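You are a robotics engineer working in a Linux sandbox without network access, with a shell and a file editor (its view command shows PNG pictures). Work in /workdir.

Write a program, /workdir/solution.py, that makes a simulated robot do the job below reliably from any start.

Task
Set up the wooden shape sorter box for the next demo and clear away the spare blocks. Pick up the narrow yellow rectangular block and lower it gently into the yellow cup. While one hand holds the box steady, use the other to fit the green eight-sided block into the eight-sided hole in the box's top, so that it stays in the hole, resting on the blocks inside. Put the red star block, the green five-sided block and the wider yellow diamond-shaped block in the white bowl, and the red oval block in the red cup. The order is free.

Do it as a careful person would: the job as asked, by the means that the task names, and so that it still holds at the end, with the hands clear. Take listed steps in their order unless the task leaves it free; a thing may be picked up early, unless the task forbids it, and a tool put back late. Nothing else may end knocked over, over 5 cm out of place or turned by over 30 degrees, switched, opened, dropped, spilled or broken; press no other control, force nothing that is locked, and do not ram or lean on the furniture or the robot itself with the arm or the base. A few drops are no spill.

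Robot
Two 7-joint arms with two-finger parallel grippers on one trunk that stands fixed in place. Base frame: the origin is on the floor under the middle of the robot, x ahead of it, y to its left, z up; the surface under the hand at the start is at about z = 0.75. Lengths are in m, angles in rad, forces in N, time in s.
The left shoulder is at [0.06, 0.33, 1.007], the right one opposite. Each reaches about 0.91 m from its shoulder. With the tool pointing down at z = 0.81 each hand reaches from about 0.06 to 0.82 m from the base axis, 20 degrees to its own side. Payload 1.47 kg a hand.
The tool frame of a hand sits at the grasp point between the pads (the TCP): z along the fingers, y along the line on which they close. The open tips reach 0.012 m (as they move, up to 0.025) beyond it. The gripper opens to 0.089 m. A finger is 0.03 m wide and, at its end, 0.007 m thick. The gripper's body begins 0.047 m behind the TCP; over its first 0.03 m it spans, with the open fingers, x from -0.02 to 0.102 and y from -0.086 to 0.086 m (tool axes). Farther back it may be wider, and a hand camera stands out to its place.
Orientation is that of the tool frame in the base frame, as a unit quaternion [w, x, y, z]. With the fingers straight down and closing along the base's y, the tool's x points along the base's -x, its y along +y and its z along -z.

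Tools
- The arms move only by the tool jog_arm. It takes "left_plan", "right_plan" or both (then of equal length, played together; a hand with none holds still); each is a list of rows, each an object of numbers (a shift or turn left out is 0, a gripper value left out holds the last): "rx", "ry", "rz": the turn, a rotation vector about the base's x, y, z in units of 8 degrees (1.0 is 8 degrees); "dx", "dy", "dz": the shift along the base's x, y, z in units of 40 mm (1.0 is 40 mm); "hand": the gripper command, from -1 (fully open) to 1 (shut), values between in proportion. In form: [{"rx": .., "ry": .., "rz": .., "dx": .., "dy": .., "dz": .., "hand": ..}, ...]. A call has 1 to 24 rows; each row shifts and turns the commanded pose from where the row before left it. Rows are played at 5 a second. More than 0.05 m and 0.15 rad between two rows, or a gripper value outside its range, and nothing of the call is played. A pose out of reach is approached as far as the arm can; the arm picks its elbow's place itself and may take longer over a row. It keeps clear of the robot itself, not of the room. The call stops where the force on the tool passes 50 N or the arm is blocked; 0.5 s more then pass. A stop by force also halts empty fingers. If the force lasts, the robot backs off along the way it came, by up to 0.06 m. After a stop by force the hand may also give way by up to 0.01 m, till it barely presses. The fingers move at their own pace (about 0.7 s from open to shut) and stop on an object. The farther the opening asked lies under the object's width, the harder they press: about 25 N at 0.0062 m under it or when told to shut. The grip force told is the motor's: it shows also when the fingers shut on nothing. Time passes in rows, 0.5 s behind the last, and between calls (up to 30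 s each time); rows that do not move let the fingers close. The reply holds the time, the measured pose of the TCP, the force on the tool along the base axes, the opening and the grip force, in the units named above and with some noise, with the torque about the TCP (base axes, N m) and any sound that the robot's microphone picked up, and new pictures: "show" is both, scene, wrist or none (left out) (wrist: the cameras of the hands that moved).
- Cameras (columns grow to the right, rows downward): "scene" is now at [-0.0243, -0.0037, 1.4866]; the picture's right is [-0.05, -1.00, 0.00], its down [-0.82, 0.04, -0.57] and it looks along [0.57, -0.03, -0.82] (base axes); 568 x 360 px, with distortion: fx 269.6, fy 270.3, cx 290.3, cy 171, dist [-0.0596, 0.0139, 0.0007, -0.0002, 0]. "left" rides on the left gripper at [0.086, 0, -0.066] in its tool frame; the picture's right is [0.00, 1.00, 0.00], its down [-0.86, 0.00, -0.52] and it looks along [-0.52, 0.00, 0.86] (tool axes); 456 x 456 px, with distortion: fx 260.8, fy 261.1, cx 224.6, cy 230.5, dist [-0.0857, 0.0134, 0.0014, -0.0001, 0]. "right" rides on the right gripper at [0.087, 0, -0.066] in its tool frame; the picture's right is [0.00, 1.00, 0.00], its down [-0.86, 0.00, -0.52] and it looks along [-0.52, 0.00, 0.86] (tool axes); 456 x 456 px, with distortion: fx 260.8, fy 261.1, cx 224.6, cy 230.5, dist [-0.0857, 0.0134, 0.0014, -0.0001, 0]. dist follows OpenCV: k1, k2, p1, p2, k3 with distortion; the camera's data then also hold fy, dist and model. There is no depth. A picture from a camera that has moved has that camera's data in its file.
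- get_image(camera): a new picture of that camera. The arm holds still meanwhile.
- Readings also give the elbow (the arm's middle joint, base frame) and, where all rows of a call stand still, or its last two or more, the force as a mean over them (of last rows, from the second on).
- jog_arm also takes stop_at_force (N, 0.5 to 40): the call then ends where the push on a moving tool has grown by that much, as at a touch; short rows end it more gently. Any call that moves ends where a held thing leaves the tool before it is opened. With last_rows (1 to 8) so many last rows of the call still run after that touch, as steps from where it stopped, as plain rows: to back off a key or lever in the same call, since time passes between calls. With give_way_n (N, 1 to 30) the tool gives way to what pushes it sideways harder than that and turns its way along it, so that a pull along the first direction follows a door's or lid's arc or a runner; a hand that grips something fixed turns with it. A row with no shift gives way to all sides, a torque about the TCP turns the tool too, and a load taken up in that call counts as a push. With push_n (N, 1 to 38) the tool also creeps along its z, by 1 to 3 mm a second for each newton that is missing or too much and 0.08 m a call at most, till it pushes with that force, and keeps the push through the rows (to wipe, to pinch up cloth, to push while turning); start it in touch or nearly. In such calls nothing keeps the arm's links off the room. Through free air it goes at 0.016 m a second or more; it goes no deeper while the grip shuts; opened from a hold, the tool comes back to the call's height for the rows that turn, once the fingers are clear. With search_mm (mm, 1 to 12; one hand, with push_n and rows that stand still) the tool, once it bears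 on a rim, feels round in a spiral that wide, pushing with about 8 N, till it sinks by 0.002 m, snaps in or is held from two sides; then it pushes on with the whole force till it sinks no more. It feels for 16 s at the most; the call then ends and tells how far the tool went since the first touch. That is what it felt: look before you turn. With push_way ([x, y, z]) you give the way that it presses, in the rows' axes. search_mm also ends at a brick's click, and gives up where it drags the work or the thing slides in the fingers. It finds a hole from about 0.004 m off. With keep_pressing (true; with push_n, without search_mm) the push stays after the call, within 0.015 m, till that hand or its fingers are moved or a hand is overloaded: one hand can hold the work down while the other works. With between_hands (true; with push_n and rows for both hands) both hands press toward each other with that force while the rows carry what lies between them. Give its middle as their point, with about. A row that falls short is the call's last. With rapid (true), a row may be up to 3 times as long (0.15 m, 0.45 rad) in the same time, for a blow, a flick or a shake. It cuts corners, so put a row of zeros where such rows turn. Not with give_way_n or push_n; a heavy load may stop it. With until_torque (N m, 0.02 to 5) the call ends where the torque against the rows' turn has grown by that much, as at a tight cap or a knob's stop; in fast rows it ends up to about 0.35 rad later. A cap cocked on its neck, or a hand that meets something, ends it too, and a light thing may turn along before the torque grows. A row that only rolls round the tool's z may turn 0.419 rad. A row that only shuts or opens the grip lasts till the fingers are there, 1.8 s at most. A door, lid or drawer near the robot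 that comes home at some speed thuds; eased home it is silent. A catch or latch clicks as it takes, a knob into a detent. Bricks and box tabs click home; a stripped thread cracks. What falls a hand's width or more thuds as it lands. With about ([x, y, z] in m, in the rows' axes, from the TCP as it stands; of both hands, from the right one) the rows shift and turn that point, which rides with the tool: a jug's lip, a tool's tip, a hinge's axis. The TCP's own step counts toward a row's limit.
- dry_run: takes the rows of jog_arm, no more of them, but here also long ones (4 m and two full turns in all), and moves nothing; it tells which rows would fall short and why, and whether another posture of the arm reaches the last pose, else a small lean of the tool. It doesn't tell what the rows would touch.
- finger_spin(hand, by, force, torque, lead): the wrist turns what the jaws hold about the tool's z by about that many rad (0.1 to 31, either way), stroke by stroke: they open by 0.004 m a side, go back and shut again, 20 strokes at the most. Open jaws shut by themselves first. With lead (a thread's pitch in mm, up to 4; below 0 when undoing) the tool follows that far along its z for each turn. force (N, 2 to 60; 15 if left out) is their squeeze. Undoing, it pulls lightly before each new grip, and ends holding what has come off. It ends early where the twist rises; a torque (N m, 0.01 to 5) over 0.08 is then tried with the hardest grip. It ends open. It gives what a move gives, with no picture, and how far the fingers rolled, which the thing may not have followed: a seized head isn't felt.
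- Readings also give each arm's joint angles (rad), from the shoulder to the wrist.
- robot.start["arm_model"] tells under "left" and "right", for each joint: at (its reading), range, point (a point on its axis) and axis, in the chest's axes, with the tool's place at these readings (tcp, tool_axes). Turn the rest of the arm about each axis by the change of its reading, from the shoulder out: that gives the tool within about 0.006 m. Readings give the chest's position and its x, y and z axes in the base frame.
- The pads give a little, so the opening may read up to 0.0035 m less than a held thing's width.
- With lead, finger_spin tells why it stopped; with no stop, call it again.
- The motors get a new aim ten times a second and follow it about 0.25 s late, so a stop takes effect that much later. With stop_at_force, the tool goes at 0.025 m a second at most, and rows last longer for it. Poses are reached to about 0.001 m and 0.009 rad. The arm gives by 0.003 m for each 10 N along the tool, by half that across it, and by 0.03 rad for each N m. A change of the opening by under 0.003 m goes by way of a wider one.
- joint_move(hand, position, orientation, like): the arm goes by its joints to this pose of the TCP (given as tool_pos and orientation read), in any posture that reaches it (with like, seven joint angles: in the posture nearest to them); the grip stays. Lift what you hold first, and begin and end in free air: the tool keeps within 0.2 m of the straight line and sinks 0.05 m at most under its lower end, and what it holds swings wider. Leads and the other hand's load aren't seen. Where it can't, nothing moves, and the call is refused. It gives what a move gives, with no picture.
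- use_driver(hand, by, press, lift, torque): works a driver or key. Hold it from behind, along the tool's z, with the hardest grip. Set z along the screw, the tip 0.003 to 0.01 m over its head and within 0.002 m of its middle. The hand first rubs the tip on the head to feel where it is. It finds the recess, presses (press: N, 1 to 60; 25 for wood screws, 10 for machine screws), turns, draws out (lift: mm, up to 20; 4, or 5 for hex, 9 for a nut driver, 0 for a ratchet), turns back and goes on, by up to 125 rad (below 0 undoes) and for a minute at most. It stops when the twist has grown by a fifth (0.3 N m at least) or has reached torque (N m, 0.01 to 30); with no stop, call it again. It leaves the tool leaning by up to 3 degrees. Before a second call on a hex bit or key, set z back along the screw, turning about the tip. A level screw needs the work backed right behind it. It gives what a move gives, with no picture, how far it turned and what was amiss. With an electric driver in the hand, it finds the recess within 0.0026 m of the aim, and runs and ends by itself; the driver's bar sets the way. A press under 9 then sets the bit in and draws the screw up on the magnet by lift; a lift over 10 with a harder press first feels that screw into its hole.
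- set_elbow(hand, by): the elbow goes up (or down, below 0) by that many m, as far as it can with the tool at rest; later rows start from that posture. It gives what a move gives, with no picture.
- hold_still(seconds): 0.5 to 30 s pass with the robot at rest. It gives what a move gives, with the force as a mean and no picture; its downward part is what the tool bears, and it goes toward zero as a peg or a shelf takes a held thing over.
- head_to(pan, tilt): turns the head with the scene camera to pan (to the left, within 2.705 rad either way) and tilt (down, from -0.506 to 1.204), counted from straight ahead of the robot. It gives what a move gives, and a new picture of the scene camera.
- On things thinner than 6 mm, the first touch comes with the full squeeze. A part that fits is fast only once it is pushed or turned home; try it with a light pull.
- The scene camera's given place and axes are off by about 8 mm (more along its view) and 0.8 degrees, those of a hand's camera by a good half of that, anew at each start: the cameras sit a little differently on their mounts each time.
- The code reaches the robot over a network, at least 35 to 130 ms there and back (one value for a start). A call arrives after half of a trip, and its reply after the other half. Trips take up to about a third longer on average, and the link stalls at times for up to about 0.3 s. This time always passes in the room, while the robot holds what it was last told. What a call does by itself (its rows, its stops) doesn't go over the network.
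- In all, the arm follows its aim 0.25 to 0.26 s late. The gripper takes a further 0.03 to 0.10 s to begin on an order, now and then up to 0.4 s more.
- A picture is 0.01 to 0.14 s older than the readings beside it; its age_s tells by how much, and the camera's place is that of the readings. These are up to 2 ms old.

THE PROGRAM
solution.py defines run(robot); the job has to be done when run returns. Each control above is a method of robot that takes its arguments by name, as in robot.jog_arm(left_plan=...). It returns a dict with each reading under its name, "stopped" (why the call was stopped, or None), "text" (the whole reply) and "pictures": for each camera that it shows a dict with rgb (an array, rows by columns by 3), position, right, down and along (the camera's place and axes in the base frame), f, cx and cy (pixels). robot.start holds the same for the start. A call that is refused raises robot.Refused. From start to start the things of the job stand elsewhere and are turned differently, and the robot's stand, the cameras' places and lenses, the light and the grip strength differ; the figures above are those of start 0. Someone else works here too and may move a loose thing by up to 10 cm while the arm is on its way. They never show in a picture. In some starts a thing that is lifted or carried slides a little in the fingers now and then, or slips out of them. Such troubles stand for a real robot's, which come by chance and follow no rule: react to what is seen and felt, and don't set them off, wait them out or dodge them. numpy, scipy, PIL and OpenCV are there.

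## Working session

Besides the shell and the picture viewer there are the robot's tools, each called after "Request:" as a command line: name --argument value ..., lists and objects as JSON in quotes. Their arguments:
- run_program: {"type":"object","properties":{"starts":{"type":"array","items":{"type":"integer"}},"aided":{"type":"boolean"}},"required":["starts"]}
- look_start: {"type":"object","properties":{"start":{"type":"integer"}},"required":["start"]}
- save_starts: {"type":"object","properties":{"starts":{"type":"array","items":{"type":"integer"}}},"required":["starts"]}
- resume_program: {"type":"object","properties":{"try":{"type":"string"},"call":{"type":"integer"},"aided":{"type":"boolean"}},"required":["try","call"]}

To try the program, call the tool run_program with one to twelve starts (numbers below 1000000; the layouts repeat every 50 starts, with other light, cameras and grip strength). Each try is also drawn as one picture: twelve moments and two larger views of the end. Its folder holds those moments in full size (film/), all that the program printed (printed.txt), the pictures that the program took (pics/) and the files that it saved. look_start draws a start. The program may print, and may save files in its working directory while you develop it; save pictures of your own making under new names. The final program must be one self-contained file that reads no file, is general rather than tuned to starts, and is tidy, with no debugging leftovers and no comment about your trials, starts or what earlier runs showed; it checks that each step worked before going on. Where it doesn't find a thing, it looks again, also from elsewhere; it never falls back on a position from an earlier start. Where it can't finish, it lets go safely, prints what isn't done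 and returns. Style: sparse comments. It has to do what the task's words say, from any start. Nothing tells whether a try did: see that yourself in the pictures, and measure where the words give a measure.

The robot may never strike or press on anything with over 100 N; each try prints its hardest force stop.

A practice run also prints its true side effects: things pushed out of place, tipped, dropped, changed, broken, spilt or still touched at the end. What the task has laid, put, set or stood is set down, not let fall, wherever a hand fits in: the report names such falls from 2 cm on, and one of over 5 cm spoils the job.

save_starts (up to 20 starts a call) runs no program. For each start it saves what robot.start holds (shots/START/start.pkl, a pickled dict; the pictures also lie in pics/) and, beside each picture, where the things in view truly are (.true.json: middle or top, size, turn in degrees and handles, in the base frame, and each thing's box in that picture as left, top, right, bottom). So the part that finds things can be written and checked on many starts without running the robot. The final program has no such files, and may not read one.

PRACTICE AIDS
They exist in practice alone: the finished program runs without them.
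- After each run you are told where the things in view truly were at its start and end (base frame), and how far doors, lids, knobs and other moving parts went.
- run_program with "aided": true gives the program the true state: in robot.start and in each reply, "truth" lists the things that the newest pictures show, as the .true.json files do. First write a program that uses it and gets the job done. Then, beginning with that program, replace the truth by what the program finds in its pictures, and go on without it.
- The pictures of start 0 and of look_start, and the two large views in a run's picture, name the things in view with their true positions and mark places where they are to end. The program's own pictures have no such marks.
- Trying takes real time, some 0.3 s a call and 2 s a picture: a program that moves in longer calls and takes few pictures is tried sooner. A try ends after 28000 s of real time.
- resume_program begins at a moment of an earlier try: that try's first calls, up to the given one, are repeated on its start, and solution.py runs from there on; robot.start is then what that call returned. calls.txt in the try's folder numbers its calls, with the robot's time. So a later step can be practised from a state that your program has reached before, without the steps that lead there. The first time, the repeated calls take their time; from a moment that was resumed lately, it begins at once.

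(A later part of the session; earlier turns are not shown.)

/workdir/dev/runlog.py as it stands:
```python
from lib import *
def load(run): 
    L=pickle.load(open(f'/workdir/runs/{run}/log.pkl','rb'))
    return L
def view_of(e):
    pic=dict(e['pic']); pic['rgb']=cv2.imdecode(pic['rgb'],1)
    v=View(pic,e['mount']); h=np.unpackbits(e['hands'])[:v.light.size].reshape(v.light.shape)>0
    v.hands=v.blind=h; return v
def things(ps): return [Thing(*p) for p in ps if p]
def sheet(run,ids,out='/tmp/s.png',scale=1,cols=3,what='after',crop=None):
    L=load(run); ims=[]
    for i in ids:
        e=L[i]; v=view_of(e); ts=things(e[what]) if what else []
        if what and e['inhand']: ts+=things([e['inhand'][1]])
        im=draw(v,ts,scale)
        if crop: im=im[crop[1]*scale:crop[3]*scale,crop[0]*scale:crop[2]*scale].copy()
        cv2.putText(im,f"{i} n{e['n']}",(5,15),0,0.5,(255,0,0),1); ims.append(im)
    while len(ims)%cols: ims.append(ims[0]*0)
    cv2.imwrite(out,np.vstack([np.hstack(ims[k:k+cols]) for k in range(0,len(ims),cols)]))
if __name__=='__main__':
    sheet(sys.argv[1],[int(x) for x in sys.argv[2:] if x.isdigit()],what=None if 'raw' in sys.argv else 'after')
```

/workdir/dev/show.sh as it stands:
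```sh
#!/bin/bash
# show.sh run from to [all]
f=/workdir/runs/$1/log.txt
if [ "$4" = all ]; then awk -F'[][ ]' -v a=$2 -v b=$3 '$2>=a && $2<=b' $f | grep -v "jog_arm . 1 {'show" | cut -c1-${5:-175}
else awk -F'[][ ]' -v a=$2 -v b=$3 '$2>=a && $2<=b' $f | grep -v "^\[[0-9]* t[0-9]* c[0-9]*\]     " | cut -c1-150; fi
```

Request:
run_program --starts '[0,1,2,3]' --aided true

```text
start 0: the program ran to its end; ended at 372 s after 191 calls; force stops 0; side effects: none; picture: runs/009_start0/film.png
truly, at the start (base frame, m): rectangle block middle [0.572, 0.199, 0.913], turned 89.0 degrees; cup yellow top [0.754, 0.095, 0.754], turned 77.0 degrees; shape sorter box middle [0.548, 0.154, 0.821], turned 105.0 degrees; octagon block middle [0.419, 0.263, 0.77], turned -121.0 degrees; octagon hole top [0.586, 0.135, 0.886], turned 105.0 degrees; star block middle [0.352, 0.132, 0.77], turned -105.0 degrees; bowl top [0.453, -0.363, 0.757], turned 168.0 degrees; pentagon block middle [0.363, -0.008, 0.77], turned -133.0 degrees; diamond block middle [0.402, -0.103, 0.77], turned -57.0 degrees; oval block middle [0.576, -0.105, 0.77], turned -136.0 degrees; sliding lid middle [0.563, 0.095, 0.829], slid to -0.0 (shut 0.0, open 0.12); trapezoid block middle [0.517, 0.107, 0.779], turned -75.0 degrees; bowl middle [0.453, -0.363, 0.778], turned 168.0 degrees; clover block middle [0.593, 0.139, 0.839], turned -165.0 degrees
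truly, at the end (base frame, m): rectangle block middle [0.755, 0.095, 0.774], turned 61.0 degrees; cup yellow top [0.754, 0.095, 0.754], turned 77.0 degrees; shape sorter box middle [0.548, 0.154, 0.821], turned 105.0 degrees; octagon block middle [0.584, 0.136, 0.876], turned 150.0 degrees; octagon hole top [0.586, 0.135, 0.886], turned 105.0 degrees; star block middle [0.431, -0.359, 0.782], turned 150.0 degrees; bowl top [0.448, -0.368, 0.757], turned 170.0 degrees; pentagon block middle [0.432, -0.39, 0.785], turned 36.0 degrees; diamond block middle [0.464, -0.368, 0.777], turned -120.0 degrees; oval block middle [0.695, -0.063, 0.774], turned -76.0 degrees; cup red top [0.695, -0.063, 0.754], turned 97.0 degrees; round peg middle [0.485, -0.509, 0.784], turned -90.0 degrees; square peg middle [0.485, -0.559, 0.784], turned -90.0 degrees; bowl middle [0.448, -0.368, 0.778], turned 170.0 degrees; sorting tray middle [0.45, -0.569, 0.762], turned -90.0 degrees; hexagonal peg middle [0.485, -0.609, 0.784], turned -90.0 degrees
truly, parts that move: sliding lid slides from 0 (shut) to 120 (open) mm: -0 at the start, -0 to -0 on the way, -0 at the end

start 1: the program ran to its end; ended at 1662 s after 811 calls; force stops 0; side effects: none; picture: runs/009_start1/film.png
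truly, at the start (base frame, m): rectangle block middle [0.572, 0.067, 0.913], turned 58.0 degrees; cup yellow top [0.684, -0.046, 0.754], turned -122.0 degrees; shape sorter box middle [0.528, 0.042, 0.821], turned 73.0 degrees; octagon block middle [0.348, 0.236, 0.77], turned 126.0 degrees; octagon hole top [0.55, 0.006, 0.886], turned 73.0 degrees; star block middle [0.35, 0.112, 0.77], turned 116.0 degrees; bowl top [0.397, -0.397, 0.757], turned 92.0 degrees; pentagon block middle [0.561, -0.344, 0.77], turned 81.0 degrees; diamond block middle [0.527, -0.169, 0.77], turned 162.0 degrees; cup red top [0.439, -0.123, 0.754], turned -102.0 degrees; nesting cup middle [0.439, -0.123, 0.781], turned -102.0 degrees; sliding lid middle [0.51, -0.016, 0.829], slid to -0.0 (shut 0.0, open 0.12); clover block middle [0.559, 0.005, 0.839], turned 163.0 degrees; triangle block middle [0.498, 0.088, 0.779], turned 107.0 degrees; trapezoid block middle [0.477, 0.018, 0.779], turned -107.0 degrees; bowl middle [0.397, -0.397, 0.778], turned 92.0 degrees
truly, at the end (base frame, m): rectangle block middle [0.684, -0.044, 0.774], turned 119.0 degrees; cup yellow top [0.684, -0.045, 0.754], turned -122.0 degrees; shape sorter box middle [0.528, 0.042, 0.821], turned 73.0 degrees; octagon block middle [0.55, 0.007, 0.876], turned 29.0 degrees; octagon hole top [0.55, 0.006, 0.886], turned 73.0 degrees; star block middle [0.389, -0.42, 0.782], turned 164.0 degrees; bowl top [0.397, -0.4, 0.757], turned 90.0 degrees; pentagon block middle [0.561, -0.344, 0.77], turned 81.0 degrees; diamond block middle [0.402, -0.385, 0.777], turned 153.0 degrees; oval block middle [0.438, -0.125, 0.774], turned -136.0 degrees; cup red top [0.438, -0.124, 0.754], turned -103.0 degrees; round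 peg middle [0.418, -0.54, 0.784], turned -90.0 degrees; square peg middle [0.418, -0.59, 0.784], turned -90.0 degrees; bowl middle [0.397, -0.4, 0.778], turned 90.0 degrees; hexagonal peg middle [0.418, -0.64, 0.784], turned -90.0 degrees; sorting tray middle [0.383, -0.6, 0.762], turned -90.0 degrees
truly, parts that move: sliding lid slides from 0 (shut) to 120 (open) mm: -0 at the start, -0 to -0 on the way, -0 at the end
153 pentagon: the target did not keep still.
188 pentagon: the target did not keep still.
243 pentagon: the bowl was not found.
294 pentagon: the bowl was not found.
341 pentagon: the bowl was not found.
378 pentagon: the target did not keep still.
441 pentagon: the bowl was not found.
513 pentagon: the target did not keep still.
556 pentagon: the bowl was not found.
615 pentagon: the bowl was not found.
656 pentagon: the target did not keep still.
707 pentagon: the bowl was not found.
748 pentagon: the bowl was not found.
809 pentagon: the bowl was not found.
811 Not done: the pentagon block is not in the bowl.

start 2: the program ran to its end; ended at 376 s after 196 calls; force stops 0; side effects: none; picture: runs/009_start2/film.png
truly, at the start (base frame, m): rectangle block middle [0.725, 0.238, 0.913], turned 110.0 degrees; cup yellow top [0.743, 0.013, 0.754], turned 173.0 degrees; shape sorter box middle [0.718, 0.188, 0.821], turned 126.0 degrees; octagon block middle [0.395, 0.308, 0.77], turned -111.0 degrees; octagon hole top [0.76, 0.184, 0.886], turned 126.0 degrees; star block middle [0.457, 0.009, 0.77], turned 105.0 degrees; bowl top [0.433, -0.37, 0.757], turned -12.0 degrees; pentagon block middle [0.575, -0.359, 0.77], turned 167.0 degrees; diamond block middle [0.341, -0.149, 0.77], turned 39.0 degrees; oval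 block middle [0.475, 0.192, 0.77], turned -66.0 degrees; cup red top [0.665, -0.324, 0.754], turned -15.0 degrees; bowl middle [0.433, -0.37, 0.778], turned -12.0 degrees
truly, at the end (base frame, m): rectangle block middle [0.743, 0.012, 0.774], turned 30.0 degrees; cup yellow top [0.743, 0.013, 0.754], turned 173.0 degrees; shape sorter box middle [0.718, 0.188, 0.821], turned 126.0 degrees; octagon block middle [0.759, 0.184, 0.876], turned -144.0 degrees; octagon hole top [0.76, 0.184, 0.886], turned 126.0 degrees; star block middle [0.414, -0.35, 0.782], turned 45.0 degrees; bowl top [0.433, -0.361, 0.757], turned -14.0 degrees; pentagon block middle [0.45, -0.334, 0.788], turned -45.0 degrees; diamond block middle [0.441, -0.374, 0.777], turned 54.0 degrees; oval block middle [0.665, -0.324, 0.774], turned -91.0 degrees; cup red top [0.665, -0.324, 0.754], turned -15.0 degrees; round peg middle [0.485, -0.534, 0.784], turned -90.0 degrees; bowl middle [0.433, -0.361, 0.778], turned -14.0 degrees; square peg middle [0.485, -0.584, 0.784], turned -90.0 degrees; sorting tray middle [0.45, -0.594, 0.762], turned -90.0 degrees; hexagonal peg middle [0.485, -0.634, 0.784], turned -90.0 degrees
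truly, parts that move: sliding lid slides from 0 (shut) to 120 (open) mm: -0 at the start, -0 to -0 on the way, -0 at the end

start 3: the program ran to its end; ended at 347 s after 188 calls; force stops 0; side effects: none; picture: runs/009_start3/film.png
truly, at the start (base frame, m): rectangle block middle [0.676, 0.159, 0.913], turned 121.0 degrees; cup yellow top [0.697, -0.287, 0.754], turned -140.0 degrees; shape sorter box middle [0.679, 0.108, 0.821], turned 137.0 degrees; octagon block middle [0.294, 0.121, 0.77], turned 88.0 degrees; octagon hole top [0.721, 0.112, 0.886], turned 137.0 degrees; star block middle [0.646, -0.184, 0.77], turned 91.0 degrees; bowl top [0.457, -0.383, 0.757], turned 48.0 degrees; pentagon block middle [0.385, -0.141, 0.77], turned -80.0 degrees; diamond block middle [0.328, -0.226, 0.77], turned -149.0 degrees; oval block middle [0.524, -0.059, 0.77], turned 79.0 degrees; bowl middle [0.457, -0.383, 0.778], turned 48.0 degrees; round power plug middle [0.618, 0.471, 0.771], turned -100.0 degrees; network plug middle [0.622, 0.447, 0.776], turned -100.0 degrees; controller turret middle [0.784, 0.442, 0.944], turned to 0.0 degrees (shut 0.0, open -50.0); nesting cup middle [0.625, -0.425, 0.781], turned -162.0 degrees
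truly, at the end (base frame, m): rectangle block middle [0.697, -0.289, 0.774], turned 153.0 degrees; cup yellow top [0.697, -0.288, 0.754], turned -136.0 degrees; shape sorter box middle [0.681, 0.109, 0.821], turned 136.0 degrees; octagon block middle [0.722, 0.113, 0.876], turned -133.0 degrees; octagon hole top [0.723, 0.113, 0.886], turned 136.0 degrees; star block middle [0.427, -0.368, 0.783], turned 72.0 degrees; bowl top [0.447, -0.382, 0.757], turned 43.0 degrees; pentagon block middle [0.43, -0.406, 0.786], turned -30.0 degrees; diamond block middle [0.463, -0.385, 0.777], turned -126.0 degrees; oval block middle [0.626, -0.427, 0.774], turned 0.0 degrees; bowl middle [0.447, -0.382, 0.778], turned 43.0 degrees; round peg middle [0.479, -0.59, 0.784], turned -90.0 degrees; square peg middle [0.479, -0.64, 0.784], turned -90.0 degrees; sorting tray middle [0.444, -0.65, 0.762], turned -90.0 degrees; hexagonal peg middle [0.479, -0.69, 0.784], turned -90.0 degrees
truly, parts that move: controller turret turns from 0 (shut) to -50 (open) degrees: 0 at the start, 0 to 0 on the way, 0 at the end; sliding lid slides from 0 (shut) to 120 (open) mm: -0 at the start, -0 to -0 on the way, -0 at the end
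```

```bash
cd /workdir; grep "bowl\|calib" runs/009_start1/log.txt | cut -c1-130 | head -40; dev/show.sh 009_start1 118 140 | grep travel
```

```text
[10 t25 c1]  calibrate left True [-1.929  1.004  0.741 -6.846  3.648  5.725]
[17 t42 c5]  calibrate right True [ 0.524 -1.875  4.595 -3.372 -1.72   7.863]
[17 t42 c6]   see 3 bowl [ 0.398 -0.396  0.778] s1.12 sp9 ERR [0.8 1.3]
[17 t42 c6]   see 4 bowl [ 0.398 -0.395  0.778] s1.08 sp10 ERR [1.1 2.3]
[17 t42 c6]   see 5 bowl [ 0.403 -0.392  0.778] s0.83 sp10 ERR [6.  4.5]
[49 t102 c17]   see 13 bowl [ 0.414 -0.374  0.778] s0.80 sp12 ERR [17.  22.8]
[73 t146 c21]   see 18 bowl [ 0.399 -0.395  0.778] s0.73 sp7 ERR [2.2 1.7]
[81 t157 c24] == set_down ['bowl']
[83 t162 c24]   see 21 bowl [ 0.398 -0.396  0.778] s1.12 sp5 ERR [0.9 0.5]
[85 t164 c25]   see 22 bowl [ 0.398 -0.396  0.778] s1.09 sp4 ERR [0.8 0.7]
[106 t199 c30] == set_down ['bowl']
[109 t206 c31]   see 27 bowl [ 0.398 -0.396  0.778] s1.08 sp4 ERR [ 0.  -0.4]
[111 t209 c32]   see 28 bowl [ 0.398 -0.396  0.778] s1.02 sp3 ERR [ 0.2 -0.3]
[123 t233 c35]   see 30 bowl LOST
[125 t238 c36]   see 31 bowl [ 0.397 -0.399  0.778] s1.06 sp7 ERR [0.3 0.9]
[127 t242 c36]   see 32 bowl [ 0.395 -0.399  0.778] s0.68 sp6 ERR [-1.9  1.3]
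[129 t244 c36]   see 33 bowl LOST
[131 t249 c37]   see 34 bowl [ 0.397 -0.399  0.778] s1.07 sp7 ERR [0.3 0.9]
[133 t253 c37]   see 35 bowl [ 0.395 -0.399  0.778] s0.70 sp6 ERR [-2.2  1.3]
[135 t255 c37]   see 36 bowl LOST
[137 t260 c38]   see 37 bowl [ 0.398 -0.399  0.778] s1.08 sp7 ERR [0.5 1.1]
[139 t264 c38]   see 38 bowl [ 0.394 -0.399  0.778] s0.71 sp6 ERR [-2.7  1. ]
[141 t267 c39]   see 39 bowl LOST
[143 t272 c39]   see 40 bowl [ 0.397 -0.399  0.778] s1.06 sp7 ERR [0.3 1. ]
[145 t276 c40]   see 41 bowl [ 0.395 -0.399  0.778] s0.70 sp6 ERR [-2.4  0.8]
[147 t279 c40]   see 42 bowl LOST
[149 t283 c41]   see 43 bowl [ 0.397 -0.399  0.778] s1.06 sp7 ERR [0.5 1.2]
[151 t288 c41]   see 44 bowl LOST
[153 t293 c42]   see 45 bowl [ 0.397 -0.399  0.778] s1.05 sp7 ERR [0.5 0.9]
[156 t300 c43]   see 46 bowl LOST
[158 t305 c43]   see 47 bowl [ 0.397 -0.399  0.778] s1.07 sp7 ERR [0.3 1.1]
[160 t310 c44]   see 48 bowl LOST
[162 t314 c44]   see 49 bowl [ 0.397 -0.399  0.778] s1.07 sp7 ERR [0.4 1. ]
[164 t319 c45]   see 50 bowl LOST
[166 t324 c45]   see 51 bowl [ 0.397 -0.399  0.778] s1.06 sp7 ERR [0.3 0.7]
[168 t328 c46]   see 52 bowl LOST
[170 t333 c46]   see 53 bowl [ 0.397 -0.399  0.778] s1.08 sp7 ERR [0.3 1.1]
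[172 t337 c46]   see 54 bowl [ 0.395 -0.398  0.778] s0.69 sp6 ERR [-1.6  1.6]
[174 t339 c47]   see 55 bowl LOST
[176 t344 c47]   see 56 bowl [ 0.397 -0.399  0.778] s1.07 sp7 ERR [0.5 1.1]
[119 t225 c35]  travel right [ 0.565 -0.342  0.882  0.12  -0.397 -0.048]
[123 t233 c35]  travel right [ 0.339 -0.385  1.05  -0.193  0.294 -0.058]
[125 t238 c36]  travel right [ 0.565 -0.341  0.882  0.164 -0.395 -0.065]
[127 t242 c36]  travel right [ 0.565 -0.341  0.827  0.164 -0.395 -0.065]
[129 t244 c36]  travel right [ 0.336 -0.387  1.05  -0.202  0.294 -0.06 ]
[131 t249 c37]  travel right [ 0.565 -0.342  0.882  0.164 -0.395 -0.065]
[133 t253 c37]  travel right [ 0.565 -0.342  0.827  0.164 -0.395 -0.065]
[135 t255 c37]  travel right [ 0.336 -0.387  1.05  -0.202  0.294 -0.06 ]
[137 t260 c38]  travel right [ 0.566 -0.341  0.882  0.178 -0.394 -0.071]
[139 t264 c38]  travel right [ 0.566 -0.341  0.827  0.178 -0.394 -0.071]
```

```bash
cd /workdir/dev && python - <<'E'
from runlog import *
sheet('009_start1',[13,18,30,32,33,44],what='before')
E
```

```text
(no output)
```

View /tmp/s.png

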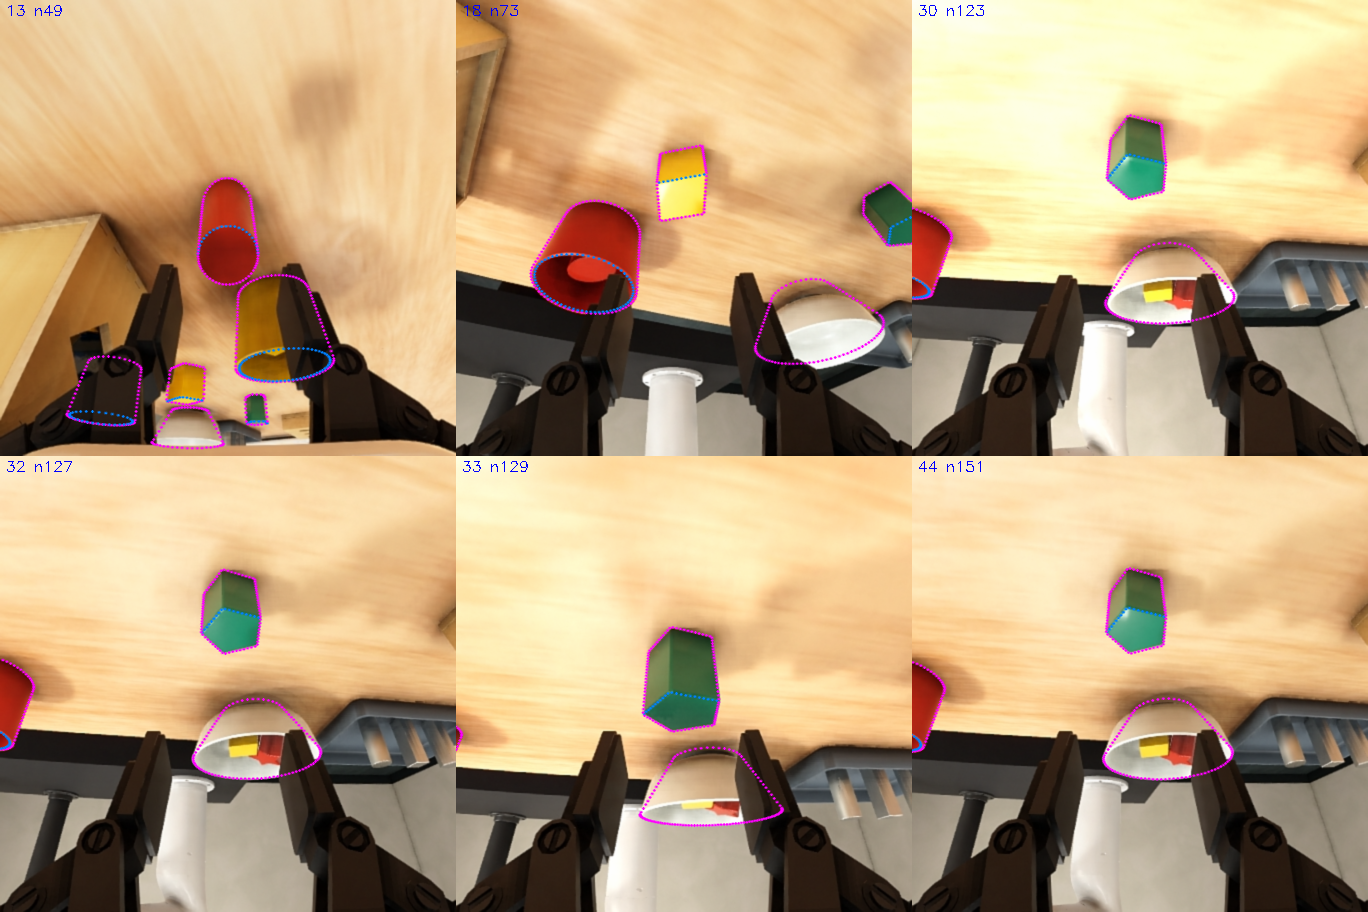

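```bash
cd /workdir && wc -l src/*.py && cat src/a_head.py src/b_models.py src/c_vision.py
```

```text
   67 src/a_head.py
  127 src/b_models.py
  336 src/c_vision.py
  155 src/d_world.py
  244 src/e_arm.py
  240 src/f_plan.py
  322 src/g_job.py
 1491 total
"""Shape sorter job: clear the spare blocks into the cups and the bowl, and seat the octagon in its hole."""
import copy
import itertools

import cv2
import numpy as np
from scipy.ndimage import map_coordinates
from scipy.spatial.transform import Rotation

TABLE = 0.75
UP = np.array([0.0, 0.0, 1.0])


def turn(vectors):
    vectors = np.array(vectors, float)
    return Rotation.from_rotvec(vectors.reshape(-1, 3)).as_matrix().reshape(vectors.shape + (3,))


def about_z(angle):
    return turn(np.multiply.outer(angle, UP))


def wrap(angle, period=2 * np.pi):
    return (angle + period / 2) % period - period / 2


def heading(angle):
    return np.stack([np.cos(angle), np.sin(angle)], -1)


def bearing(vectors):
    return np.arctan2(vectors[..., 1], vectors[..., 0])


def norm(vectors):
    return np.linalg.norm(vectors, axis=-1)


def unit(vectors):
    return vectors / np.maximum(norm(vectors), 1e-9)[..., None]


def dot(a, b):
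    return (a * b).sum(-1)


def excess(value, limit, scale):
    """A cost that is nothing up to the limit and one at scale beyond it."""
    return np.maximum((value - limit) / scale, 0) ** 2


def at_height(points, z):
    points = np.asarray(points, float)
    return np.concatenate([points[..., :2], np.full(points.shape[:-1] + (1,), z)], -1)


def ring(count, radii, phase=0.0):
    return heading(phase + np.arange(count) * 2 * np.pi / count) * np.resize(radii, count)[:, None]


def along_lines(starts, ends, spacing):
    """Evenly spaced points on line segments, with each one's direction and segment."""
    counts = np.maximum(1, np.round(norm(ends - starts) / spacing)).astype(int)
    which = np.repeat(np.arange(len(starts)), counts)
    share = np.concatenate([(np.arange(n) + 0.5) / n for n in counts])
    ways = (ends - starts)[which]
    return starts[which] + share[:, None] * ways, unit(ways), which


# ---------------------------------------------------------------- the things

class Shape:
    """A prism or cone about its own z.

    grips: the directions in which the pads close on it; faces: the sides that it can lie on;
    cavity: the radii and heights of a vessel's inside."""

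    def __init__(self, colour, outline, period=0.0, grips=(), faces=(0,), height=0.04, taper=1.0, cavity=None):
        self.colour, self.outline, self.period, self.height, self.cavity = colour, outline, period, height, cavity
        self.radius = norm(outline).max()
        self.grips = np.r_[at_height(heading(np.array(grips, float)), 0), [UP]]
        self.top, self.foot = at_height(outline, height / 2), at_height(outline * taper, -height / 2)
        self.corners = np.r_[self.top, self.foot]
        self.next = np.roll(np.arange(len(outline)), -1)
        self.sides = unit(np.cross(self.foot - self.top, self.top[self.next] - self.top))
        self.convex = cv2.isContourConvex(outline.astype(np.float32))
        downs = [self.sides[face] if self.convex else self.sides[face] + self.sides[face + 1] for face in faces]
        self.lying = [turn([0, np.pi / 2, 0]) @ about_z(-bearing(down)) for down in downs]

    def edges(self, eye, spacing):
        """Points, directions and silhouette flags of the edges that are seen from eye (own frame)."""
        side = dot(eye - self.top, self.sides) > 0
        lines = []
        for loop, sign in ((self.top, 1), (self.foot, -1)):
            faced = sign * eye[2] > self.height / 2
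            for i in np.flatnonzero(side | faced):
                lines.append((*(loop[i], loop[self.next[i]])[::sign if faced else -sign], side[i] != faced))
        for i in np.flatnonzero(side != np.roll(side, 1)):
            lines.append((*(self.top[i], self.foot[i])[::1 if side[i] else -1], True))
        if self.cavity:
            lines = [line for line in lines if line[2]]
            if self.colour != "white":
                lip = at_height(unit(self.outline) * self.cavity[0][-1], self.height / 2)
                lines += [(a, b, False) for a, b in zip(lip, lip[self.next])]
        starts, ends, outer = map(np.array, zip(*lines))
        points, ways, which = along_lines(starts, ends, spacing)
        outer = outer[which]
        if self.convex:
            return points, ways, outer
        toward = unit(eye - points)
        seen = ~self.contains(points[:, None] + np.arange(0.003, 0.05, 0.004)[:, None] * toward[:, None]).any(1)
        beside = points + 0.0015 * np.cross(ways, toward)
        outer &= ~self.contains(beside[:, None] - np.arange(0, 0.06, 0.003)[:, None] * toward[:, None]).any(1)
        return points[seen], ways[seen], outer[seen]

    def contains(self, points):
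        count = len(self.outline)
        i = np.floor((bearing(points) - bearing(self.outline[0])) / (2 * np.pi) * count).astype(int) % count
        return (dot(points - self.top[i], self.sides[i]) < 0) & (np.abs(points[..., 2]) < self.height / 2)


SQUARE = ring(4, np.sqrt(2), np.pi / 4)
QUARTER, FIFTH, EIGHTH = np.pi / 2, 2 * np.pi / 5, np.pi / 4
SHAPES = {
    "box": Shape("wood", SQUARE * [0.071, 0.07], height=0.143),
    "bowl": Shape("white", ring(40, 0.069), height=0.056, taper=0.55,
                  cavity=([0.028, 0.04, 0.05, 0.059, 0.066], [0.007, 0.011, 0.019, 0.032, 0.056])),
    "yellow cup": Shape("yellow", ring(32, 0.035), height=0.059, taper=0.88, cavity=([0.028, 0.0325], [0.004, 0.059])),
    "red cup": Shape("red", ring(32, 0.0398), height=0.062, taper=0.89, cavity=([0.032, 0.0372], [0.004, 0.062])),
    "rectangle": Shape("yellow", SQUARE * [0.0115, 0.0185], np.pi, [0, QUARTER], faces=(0, 1)),
    "oval": Shape("red", ring(24, 1, -np.pi / 24) * [0.015, 0.022], np.pi, [0, QUARTER]),
    "diamond": Shape("yellow", ring(4, [0.0238, 0.0195]), np.pi, [0.884, -0.884], faces=(0, 1)),
    "star": Shape("red", ring(10, [0.0206, 0.0108], QUARTER), FIFTH, QUARTER + np.arange(5) * FIFTH),
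    "pentagon": Shape("green", ring(5, 0.0189, QUARTER), FIFTH, QUARTER + np.arange(5) * FIFTH),
    "octagon": Shape("green", ring(8, 0.0175, EIGHTH / 2), EIGHTH, np.arange(4) * EIGHTH),
}
GOALS = {"rectangle": "yellow cup", "oval": "red cup", "diamond": "bowl", "star": "bowl", "pentagon": "bowl",
         "octagon": "box"}
VESSELS = ("bowl", "yellow cup", "red cup")
BOX_TOP = TABLE + SHAPES["box"].height
SEAT = BOX_TOP - 0.036  # the top of the blocks under the eight-sided hole
HOLE = np.array([-0.0279, -0.0315])
HOLES = [ring(8, 0.0194, EIGHTH / 2) + HOLE, SQUARE * 0.0154 + [-0.029, 0.0291],
         ring(10, [0.0243, 0.0115], 0.481) + [0.0282, 0.0092]]


class Thing:
    """A shape at a pose; score tells how well it matched its picture, spread how far off it may be."""

    def __init__(self, name, centre, axes=np.eye(3), score=0.0, spread=0.003):
        self.name, self.shape = name, SHAPES[name]
        self.centre, self.axes, self.score, self.spread = np.array(centre, float), axes, score, spread
        self.corners = self.to_base(self.shape.corners)
        self.bottom, self.top = self.corners[:, 2].min(), self.corners[:, 2].max()

    @classmethod
    def resting(cls, name, place, axes=np.eye(3), level=TABLE, score=0.0):
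        return cls(name, at_height(place, level - (SHAPES[name].corners @ axes[2]).min()), axes, score)

    @property
    def sure(self):
        return self.score > (0.55 if self.name == "box" else 0.68 if self.name in VESSELS else 0.33)

    @property
    def upright(self):
        return abs(self.axes[2, 2]) > 0.8

    def to_base(self, points):
        return points @ self.axes.T + self.centre

    def to_own(self, points):
        return (points - self.centre) @ self.axes

    def moved(self, shift, spin=(0, 0, 0)):
        return Thing(self.name, self.centre + shift, turn(spin) @ self.axes, self.score, self.spread)

    def beside(self, points):
        """How far points lie outside this thing's footprint."""
        ways = ring(16, 1, bearing(self.axes[:, 0 if self.upright else 2]))
        return (points[..., :2] @ ways.T - (self.corners[:, :2] @ ways.T).max(0)).max(-1)

    def floor(self, points):
        """The height at which this thing bears something at points."""
        if self.shape.cavity:
            return TABLE + np.interp(norm(points[..., :2] - self.centre[:2]), *self.shape.cavity)
        return self.top

    def room(self, points, entered=False):
        """How far points are from this thing, taken as a column; an entered vessel is hollow."""
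        side, above = self.beside(points), points[..., 2] - self.top
        if self.shape.cavity:
            inner = np.interp(points[..., 2] - TABLE, *self.shape.cavity[::-1])
            side = np.where(entered, np.maximum(inner - norm(points[..., :2] - self.centre[:2]), side - 0.03), side)
        return np.where((side > 0) & (above > 0), np.hypot(side, above), np.maximum(side, above))


# ---------------------------------------------------------------- seeing

CELL = 0.003
GRID = np.stack(np.meshgrid(np.arange(0.15, 1.0, CELL), np.arange(-0.66, 0.6, CELL), indexing="ij"), -1)
ON_LEVEL = np.diag([0.004, 0.004, 0, 0, 0, 0.15])[[0, 1, 5]]
TILTING = np.diag([0.004, 0.004, 0.002, 0.1, 0.1, 0.15])
HOLE_EDGES = along_lines(*(at_height(np.concatenate([np.roll(hole, step, 0) for hole in HOLES]), (BOX_TOP - TABLE) / 2)
                           for step in (1, 0)), 0.0035)[:2]


def disc(radius):
    size = 2 * int(round(radius)) + 1
    return cv2.getStructuringElement(cv2.MORPH_ELLIPSE, (size, size))


def sample(image, pixels):
    return map_coordinates(image, [pixels[..., 1], pixels[..., 0]], order=1, mode="nearest")


def pixel_at(image, pixels):
    index = (pixels + 0.5).astype(int)
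    return image[index[..., 1].clip(0, image.shape[0] - 1), index[..., 0].clip(0, image.shape[1] - 1)]


def mean_under(image, kernel):
    return cv2.filter2D(image, -1, kernel.astype(np.float32) / kernel.sum(), borderType=cv2.BORDER_CONSTANT)


def shifts_within(reach, step):
    line = np.arange(-np.ceil(reach / step), np.ceil(reach / step) + 1) * step
    return np.stack(np.meshgrid(line, line), -1).reshape(-1, 1, 2)


def best_of(things):
    return max(things, key=lambda thing: thing.score, default=None)


def camera_pose(picture):
    return np.array(picture["position"], float), np.array([picture[key] for key in ("right", "down", "along")]).T


class Camera:
    """A lens at a pose; mount corrects that pose (shift and turn, in the camera's own axes)."""

    def __init__(self, lens, origin, axes, mount):
        self.origin, self.axes = origin + axes @ mount[:3], axes @ turn(mount[3:])
        self.focal, self.middle = np.array([lens["f"], lens["fy"]]), np.array([lens["cx"], lens["cy"]])
        self.dist = np.array(lens["dist"], float)

    def project(self, points):
        local = (points - self.origin) @ self.axes
        x, y = np.moveaxis(np.clip(local[..., :2] / np.maximum(local[..., 2:], 1e-3), -2, 2), -1, 0)
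        k1, k2, p1, p2, k3 = self.dist
        r = x * x + y * y
        gain = 1 + r * (k1 + r * (k2 + r * k3))
        bent = [x * gain + 2 * p1 * x * y + p2 * (r + 2 * x * x), y * gain + p1 * (r + 2 * y * y) + 2 * p2 * x * y]
        return np.stack(bent, -1) * self.focal + self.middle

    def project_edges(self, points, ways):
        """Pixels, and the normals that point out of an outline that runs anticlockwise as seen."""
        pixels = self.project(points)
        return pixels, unit(self.project(points + 1e-3 * ways) - pixels)[..., ::-1] * [-1, 1]

    def on_level(self, pixel, z):
        flat = cv2.undistortPoints(((pixel - self.middle) / self.focal).reshape(1, 1, 2), np.eye(3), self.dist)
        ray = self.axes @ np.r_[flat[0, 0], 1]
        return self.origin + ray * (z - self.origin[2]) / min(ray[2], -1e-3)

    def scale(self, point):
        """Pixels to the metre at a point."""
        return self.focal[0] / max((point - self.origin) @ self.axes[:, 2], 0.05)

    def spread(self, point):
        return 0.02 * norm(point - self.origin)


class View(Camera):
    """A picture with its colour masks; blind marks what the hands and nearer things hide."""

    def __init__(self, picture, mount, hand_parts=()):
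        super().__init__(picture, *camera_pose(picture), mount)
        self.rgb = cv2.GaussianBlur(picture["rgb"].astype(np.float32), (0, 0), 0.6)
        self.light = self.rgb[..., :2].mean(2)
        self.blind = self.hands = self.silhouette(hand_parts, 3)
        self.level = 0.0
        hue, sat, val = cv2.split(cv2.cvtColor(self.rgb / 255, cv2.COLOR_RGB2HSV))
        hue = (hue + 20) % 360 - 20
        beyond_wood = sat > np.interp(hue, [26, 29, 35, 41, 50, 58], [1.1, 0.9, 0.74, 0.6, 0.5, 0.38])
        masks = {
            "red": (hue < 16) & (sat > np.interp(val, [0.3, 0.8], [0.55, 0.2])) & (val > 0.15),
            "yellow": (hue < 64) & beyond_wood & (val > 0.2),
            "green": ((hue > np.where(val < 0.6, 55, 72)) & (hue < 176) & (val > 0.1)
                      & (sat > np.interp(val, [0.25, 0.6], [0.4, 0.15]))),
            "white": (sat < 0.17) & (val > 0.45),
        }
        self.masks = {colour: mask.astype(np.float32) for colour, mask in masks.items()}
        gx, gy = (cv2.Sobel(self.rgb, -1, dx, 1 - dx, scale=1 / 8) for dx in (1, 0))
        self.tensor = np.dstack([dot(gx, gx), dot(gx, gy), dot(gy, gy)])

    def silhouette(self, bodies, grow=0):
        """The mask of convex bodies, each given by its corners."""
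        mask = np.zeros(self.light.shape, np.uint8)
        for corners in bodies:
            if ((corners - self.origin) @ self.axes[:, 2]).min() > 0.005:
                cv2.fillConvexPoly(mask, cv2.convexHull(np.round(self.project(corners)).astype(np.int32)), 1)
        return cv2.dilate(mask, disc(grow)) > 0

    def hide(self, things):
        self.blind = self.hands | self.silhouette([thing.corners for thing in things], 2)

    def into(self, holder):
        """This view as it looks into a vessel or onto the box, where only the upper part of a block shows."""
        view = copy.copy(self)
        view.blind, view.level = self.hands, BOX_TOP
        view.masks = {**self.masks, holder.shape.colour: 0 * self.light}
        if holder.name in VESSELS:
            view.blind = self.hands | ~self.silhouette([holder.to_base(holder.shape.top * [0.88, 0.88, 1])])
            view.level = TABLE + 0.015
        return view

    def shows(self, pixels):
        inside = ((pixels > 3) & (pixels < np.array(self.blind.shape[::-1]) - 4)).all(-1)
        return inside & ~pixel_at(self.blind, pixels)

    def edges_of(self, thing):
        if thing.name == "box":
            return (*HOLE_EDGES, None)
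        edges = thing.shape.edges(thing.to_own(self.origin), max(0.002, 4 / self.scale(thing.centre)))
        above = thing.to_base(edges[0])[:, 2] > min(self.level, thing.top - 0.003)
        return tuple(part[above] for part in edges)

    def trace(self, thing, edges):
        return self.project_edges(thing.to_base(edges[0]), edges[1] @ thing.axes.T)

    def shown(self, thing):
        """The share of a thing's outline that this view would show."""
        return self.shows(self.trace(thing, self.edges_of(thing))[0]).mean()

    def filled(self, thing):
        """The share of a thing's place in the picture that has its colour."""
        place = self.silhouette([thing.corners]) & ~self.blind
        return (self.masks.get(thing.shape.colour, 0) * place).sum() / max(place.sum(), 1)

    def from_above(self, image, z):
        pixels = self.project(at_height(GRID, z)).astype(np.float32)
        return cv2.remap(image * ~self.blind, pixels[..., 0], pixels[..., 1], cv2.INTER_LINEAR)

    def change_across(self, pixels, normals):
        """The squared change of colour across the normals, and in all."""
        xx, xy, yy = np.moveaxis(pixel_at(self.tensor, pixels), -1, 0)
        nx, ny = normals[..., 0], normals[..., 1]
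        return xx * nx * nx + 2 * xy * nx * ny + yy * ny * ny, xx + yy

    def rate(self, pixels, normals, outer, colour, edginess, for_colour):
        """The mean over an outline of edginess, plus for_colour where its colour is inside and not outside."""
        inside, outside = (pixel_at(self.masks[colour], pixels + step * normals) for step in (-2.5, 2.5))
        value = edginess + for_colour * np.where(outer, inside - 2 * outside, inside)
        weight = np.where(outer, 1.0, 0.6)
        seen = weight * self.shows(pixels)
        return dot(value, seen) / np.maximum(seen.sum(-1), 0.35 * weight.sum())

    def agreement(self, pixels, normals, outer, colour):
        """A lenient score for an outline, or a batch of them."""
        across, total = self.change_across(pixels, normals)
        strength = np.sqrt(np.maximum(2 * across - total, 0))
        return self.rate(pixels, normals, outer, colour, strength / (strength + 8), 0.25)

    def likeness(self, pixels, normals, outer, colour):
        """A strict score, which tells like shapes apart."""
        across, total = self.change_across(pixels, normals)
        offsets, strength = nearest_edges(self.rgb, pixels, normals, 2)
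        edginess = np.exp(-offsets ** 2) * (across / (total + 2)) ** 6 * strength / (strength + 10)
        return self.rate(pixels, normals, outer, colour, edginess, 0.15)


def nearest_edges(image, pixels, normals, reach):
    """The clearest edge within reach along each normal: its offset and strength. In grey, rising edges only."""
    offsets = np.arange(-reach - 1, reach + 1.01, 0.5)
    lines = pixels[:, None] + offsets[:, None] * normals[:, None]
    aside = (normals[:, ::-1] * [1, -1])[:, None]
    planes = np.moveaxis(np.atleast_3d(image), -1, 0)
    profile = np.stack([sum(sample(plane, lines + k * aside) for k in (-1, 0, 1)) / 3 for plane in planes], -1)
    step = profile[:, 3:] - profile[:, :-3]
    step = step[..., 0] if image.ndim == 2 else norm(step)
    offsets = offsets[:-3] + 0.75
    best = np.clip((step * np.exp(-0.5 * (offsets / reach) ** 2)).argmax(1), 1, len(offsets) - 2)
    a, b, c = (step[np.arange(len(step)), best + k] for k in (-1, 0, 1))
    return offsets[best] + 0.5 * np.clip(0.5 * (a - c) / np.minimum(a - 2 * b + c, -1e-6), -1, 1), b


def lock_on(image, shows, model, freedoms, reaches, start=0.0):
    """The shift and turn x that lay model(x) -> (pixels, normals) on the picture's edges, and the share that fits.

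    Each row of freedoms is a likely shift and turn."""
    x = np.zeros(len(freedoms)) + start
    for reach in reaches:
        pixels, normals = model(x @ freedoms)
        offsets, strength = nearest_edges(image, pixels, normals, reach)
        seen = shows(pixels)
        weight = seen * np.clip(strength / 24, 0, 1) * (strength > 8)
        slopes = np.stack([dot(model(x @ freedoms + step / 100)[0] - pixels, normals) * 100 for step in freedoms], 1)
        change, miss = np.zeros(len(x)), offsets
        for _ in range(6):
            weighted = slopes.T * (weight / (1 + (miss / (0.35 * reach)) ** 2))
            change = np.linalg.solve(weighted @ slopes + np.eye(len(x)), weighted @ offsets - x)
            miss = offsets - slopes @ change
        x = x + change
    return x @ freedoms, np.sum((weight > 0) & (np.abs(miss) < 1)) / max(seen.sum(), 0.25 * len(seen))


def rising_shift(image, shows, pixels, normals, reach):
    """The shift in pixels that lays an outline best on edges from dark to light."""
    shifts = shifts_within(reach, 1.5)
    inside, outside = (pixel_at(image, pixels + shifts + step * normals) for step in (-1.5, 1.5))
    return shifts[dot(np.clip(outside - inside, -40, 40), shows(pixels + shifts)).argmax(), 0]


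def slide(view, thing, reach):
    """The thing, shifted on its level by up to reach to where its outline agrees best with the picture."""
    edges = view.edges_of(thing)
    pixels, normals = view.trace(thing, edges)
    anchor = at_height(thing.centre, BOX_TOP) if thing.name == "box" else thing.centre
    reach *= view.scale(anchor)
    if thing.name == "box":
        shift, score = rising_shift(view.light, view.shows, pixels, normals, reach), 0.0
    else:
        shifts = shifts_within(reach, np.clip(reach / 6, 1, 3))
        scores = view.agreement(pixels + shifts, normals, edges[2], thing.shape.colour)
        shift, score = shifts[scores.argmax(), 0], scores.max()
    return Thing(thing.name, thing.centre + view.on_level(view.project(anchor) + shift, anchor[2]) - anchor,
                 thing.axes, score)


def refine(view, thing, freedoms=ON_LEVEL):
    """The thing, fitted to the picture's edges and scored; the box goes by the holes in its top."""
    image = view.light if thing.name == "box" else view.rgb
    if thing.name in VESSELS:
        freedoms = freedoms[:2]
    for reaches in ((4, 3), (2, 1.5)):
        edges = view.edges_of(thing)
        x, share = lock_on(image, view.shows, lambda x: view.trace(thing.moved(x[:3], x[3:]), edges), freedoms, reaches)
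        thing = thing.moved(x[:3], x[3:])
    if thing.name == "box":
        thing.score = share
    else:
        rate = view.agreement if thing.name in VESSELS else view.likeness
        thing.score = rate(*view.trace(thing, edges), edges[2], thing.shape.colour)
    thing.spread = view.spread(thing.centre)
    return thing


def fit_block(view, name, place, level, freedoms=ON_LEVEL):
    """The block as it best explains what is seen near a place, standing or else lying."""
    shape, fits = SHAPES[name], []
    for lying, rest in enumerate([np.eye(3)] + shape.lying):
        period = np.pi if lying else shape.period
        yaws = np.linspace(0, period, int(np.ceil(period / 0.16)), endpoint=False)
        tries = [slide(view, Thing.resting(name, place, about_z(yaw) @ rest, level), 0.014) for yaw in yaws]
        for thing in sorted(tries, key=lambda t: -t.score)[:2 if lying else 3]:
            fits.append(refine(view, thing, freedoms))
            fits[-1].score -= 0.04 * bool(lying)
        if best_of(fits).score > 0.6:
            break
    return best_of(fits)


def fit_held(view, block, tool):
    """A held block, which may have slid or swung between the pads since it was last seen."""
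    x, y, z = tool.T
    freedoms = np.array([[*0.002 * x, 0, 0, 0], [*0.002 * z, 0, 0, 0], [*0.0005 * y, 0, 0, 0],
                         [0, 0, 0, *0.03 * y], [0, 0, 0, *0.03 * z], [0, 0, 0, *0.01 * x]])
    shifts = (shifts_within(0.012, 0.0015) + [0, 0.004]) @ np.array([x, z])
    tries = []
    for swing in np.linspace(-0.6, 0.6, 13):
        swung = block.moved(0, swing * y)
        points, ways, outer = view.edges_of(swung)
        outlines = view.project_edges(swung.to_base(points) + shifts, ways @ swung.axes.T)
        scores = view.agreement(*outlines, outer, block.shape.colour)
        tries.append(Thing(block.name, swung.centre + shifts[scores.argmax(), 0], swung.axes, scores.max()))
    kept = refine(view, block, freedoms)
    slid = best_of(refine(view, thing, freedoms) for thing in sorted(tries, key=lambda t: -t.score)[:3])
    return slid if slid.score > kept.score + 0.04 else kept


def find_vessel(view, name):
    """The likeliest cup or bowl in the picture."""
    shape = SHAPES[name]
    rim, foot = (view.from_above(view.masks[shape.colour], TABLE + z) for z in (shape.height, 0.01))
    around = disc((shape.radius + 0.016) / CELL)
    cv2.circle(around, (len(around) // 2,) * 2, int((shape.radius + 0.006) / CELL), 0, -1)
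    fill = (0.6 * mean_under(rim, disc(0.8 * shape.radius / CELL)) - 0.5 * mean_under(rim, around)
            + 0.4 * mean_under(foot, disc(0.8 * norm(shape.foot[0, :2]) / CELL)))
    fill[np.abs(GRID[..., 1]) > 0.6] = 0
    fits = []
    while fill.max() > 0.3 and len(fits) < 3:
        place = GRID[np.unravel_index(fill.argmax(), fill.shape)]
        fill[norm(GRID - place) < shape.radius] = 0
        fits.append(refine(view, slide(view, Thing.resting(name, place), 0.014)))
    return best_of(fit for fit in fits if view.shown(fit) > 0.6)


def find_box(view):
    """The likeliest box in the picture, by the holes in its top."""
    top = view.from_above(view.rgb[..., 1:].mean(2), BOX_TOP)
    plate = cv2.morphologyEx(top, cv2.MORPH_CLOSE, disc(0.024 / CELL))
    dark = np.clip((plate - top) / (0.35 * plate + 1), 0, 1) * (plate > 110)
    half = int(0.09 / CELL)

    def stencil(polygons, yaw):
        image = np.zeros((2 * half + 1,) * 2, np.uint8)
        for polygon in polygons:
            cells = (polygon @ about_z(yaw)[:2, :2].T / CELL + half)[:, ::-1]
            cv2.fillPoly(image, [np.round(cells * 16).astype(np.int32)], 1, shift=4)
        return image

    tries = []
    for yaw in np.arange(0, 2 * np.pi, np.pi / 24):
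        holes = stencil(HOLES, yaw)
        wood = stencil([SQUARE * 0.062], yaw) & (1 - holes)
        score = mean_under(dark, holes) - mean_under(np.maximum(dark, top < 80), wood)
        tries.append(Thing.resting("box", GRID[np.unravel_index(score.argmax(), score.shape)], about_z(yaw),
                                   score=score.max()))
    tries = [box for box in sorted(tries, key=lambda t: -t.score)[:6] if box.score > 0.15]
    fits = [refine(view, slide(view, box, 0.008)) for box in tries]
    return best_of(fit for fit in fits if view.shown(fit) > 0.7)


def find_patches(mask):
    """The middle pixel and the area of each patch in a mask."""
    mask = cv2.morphologyEx(mask.astype(np.uint8), cv2.MORPH_CLOSE, disc(1))
    mask = cv2.morphologyEx(mask, cv2.MORPH_OPEN, disc(1))
    contours = cv2.findContours(mask, cv2.RETR_EXTERNAL, cv2.CHAIN_APPROX_NONE)[0]
    moments = [cv2.moments(cv2.convexHull(contour)) for contour in contours]
    return [(np.array([m["m10"], m["m01"]]) / m["m00"], m["m00"]) for m in moments if m["m00"] > 12]
```

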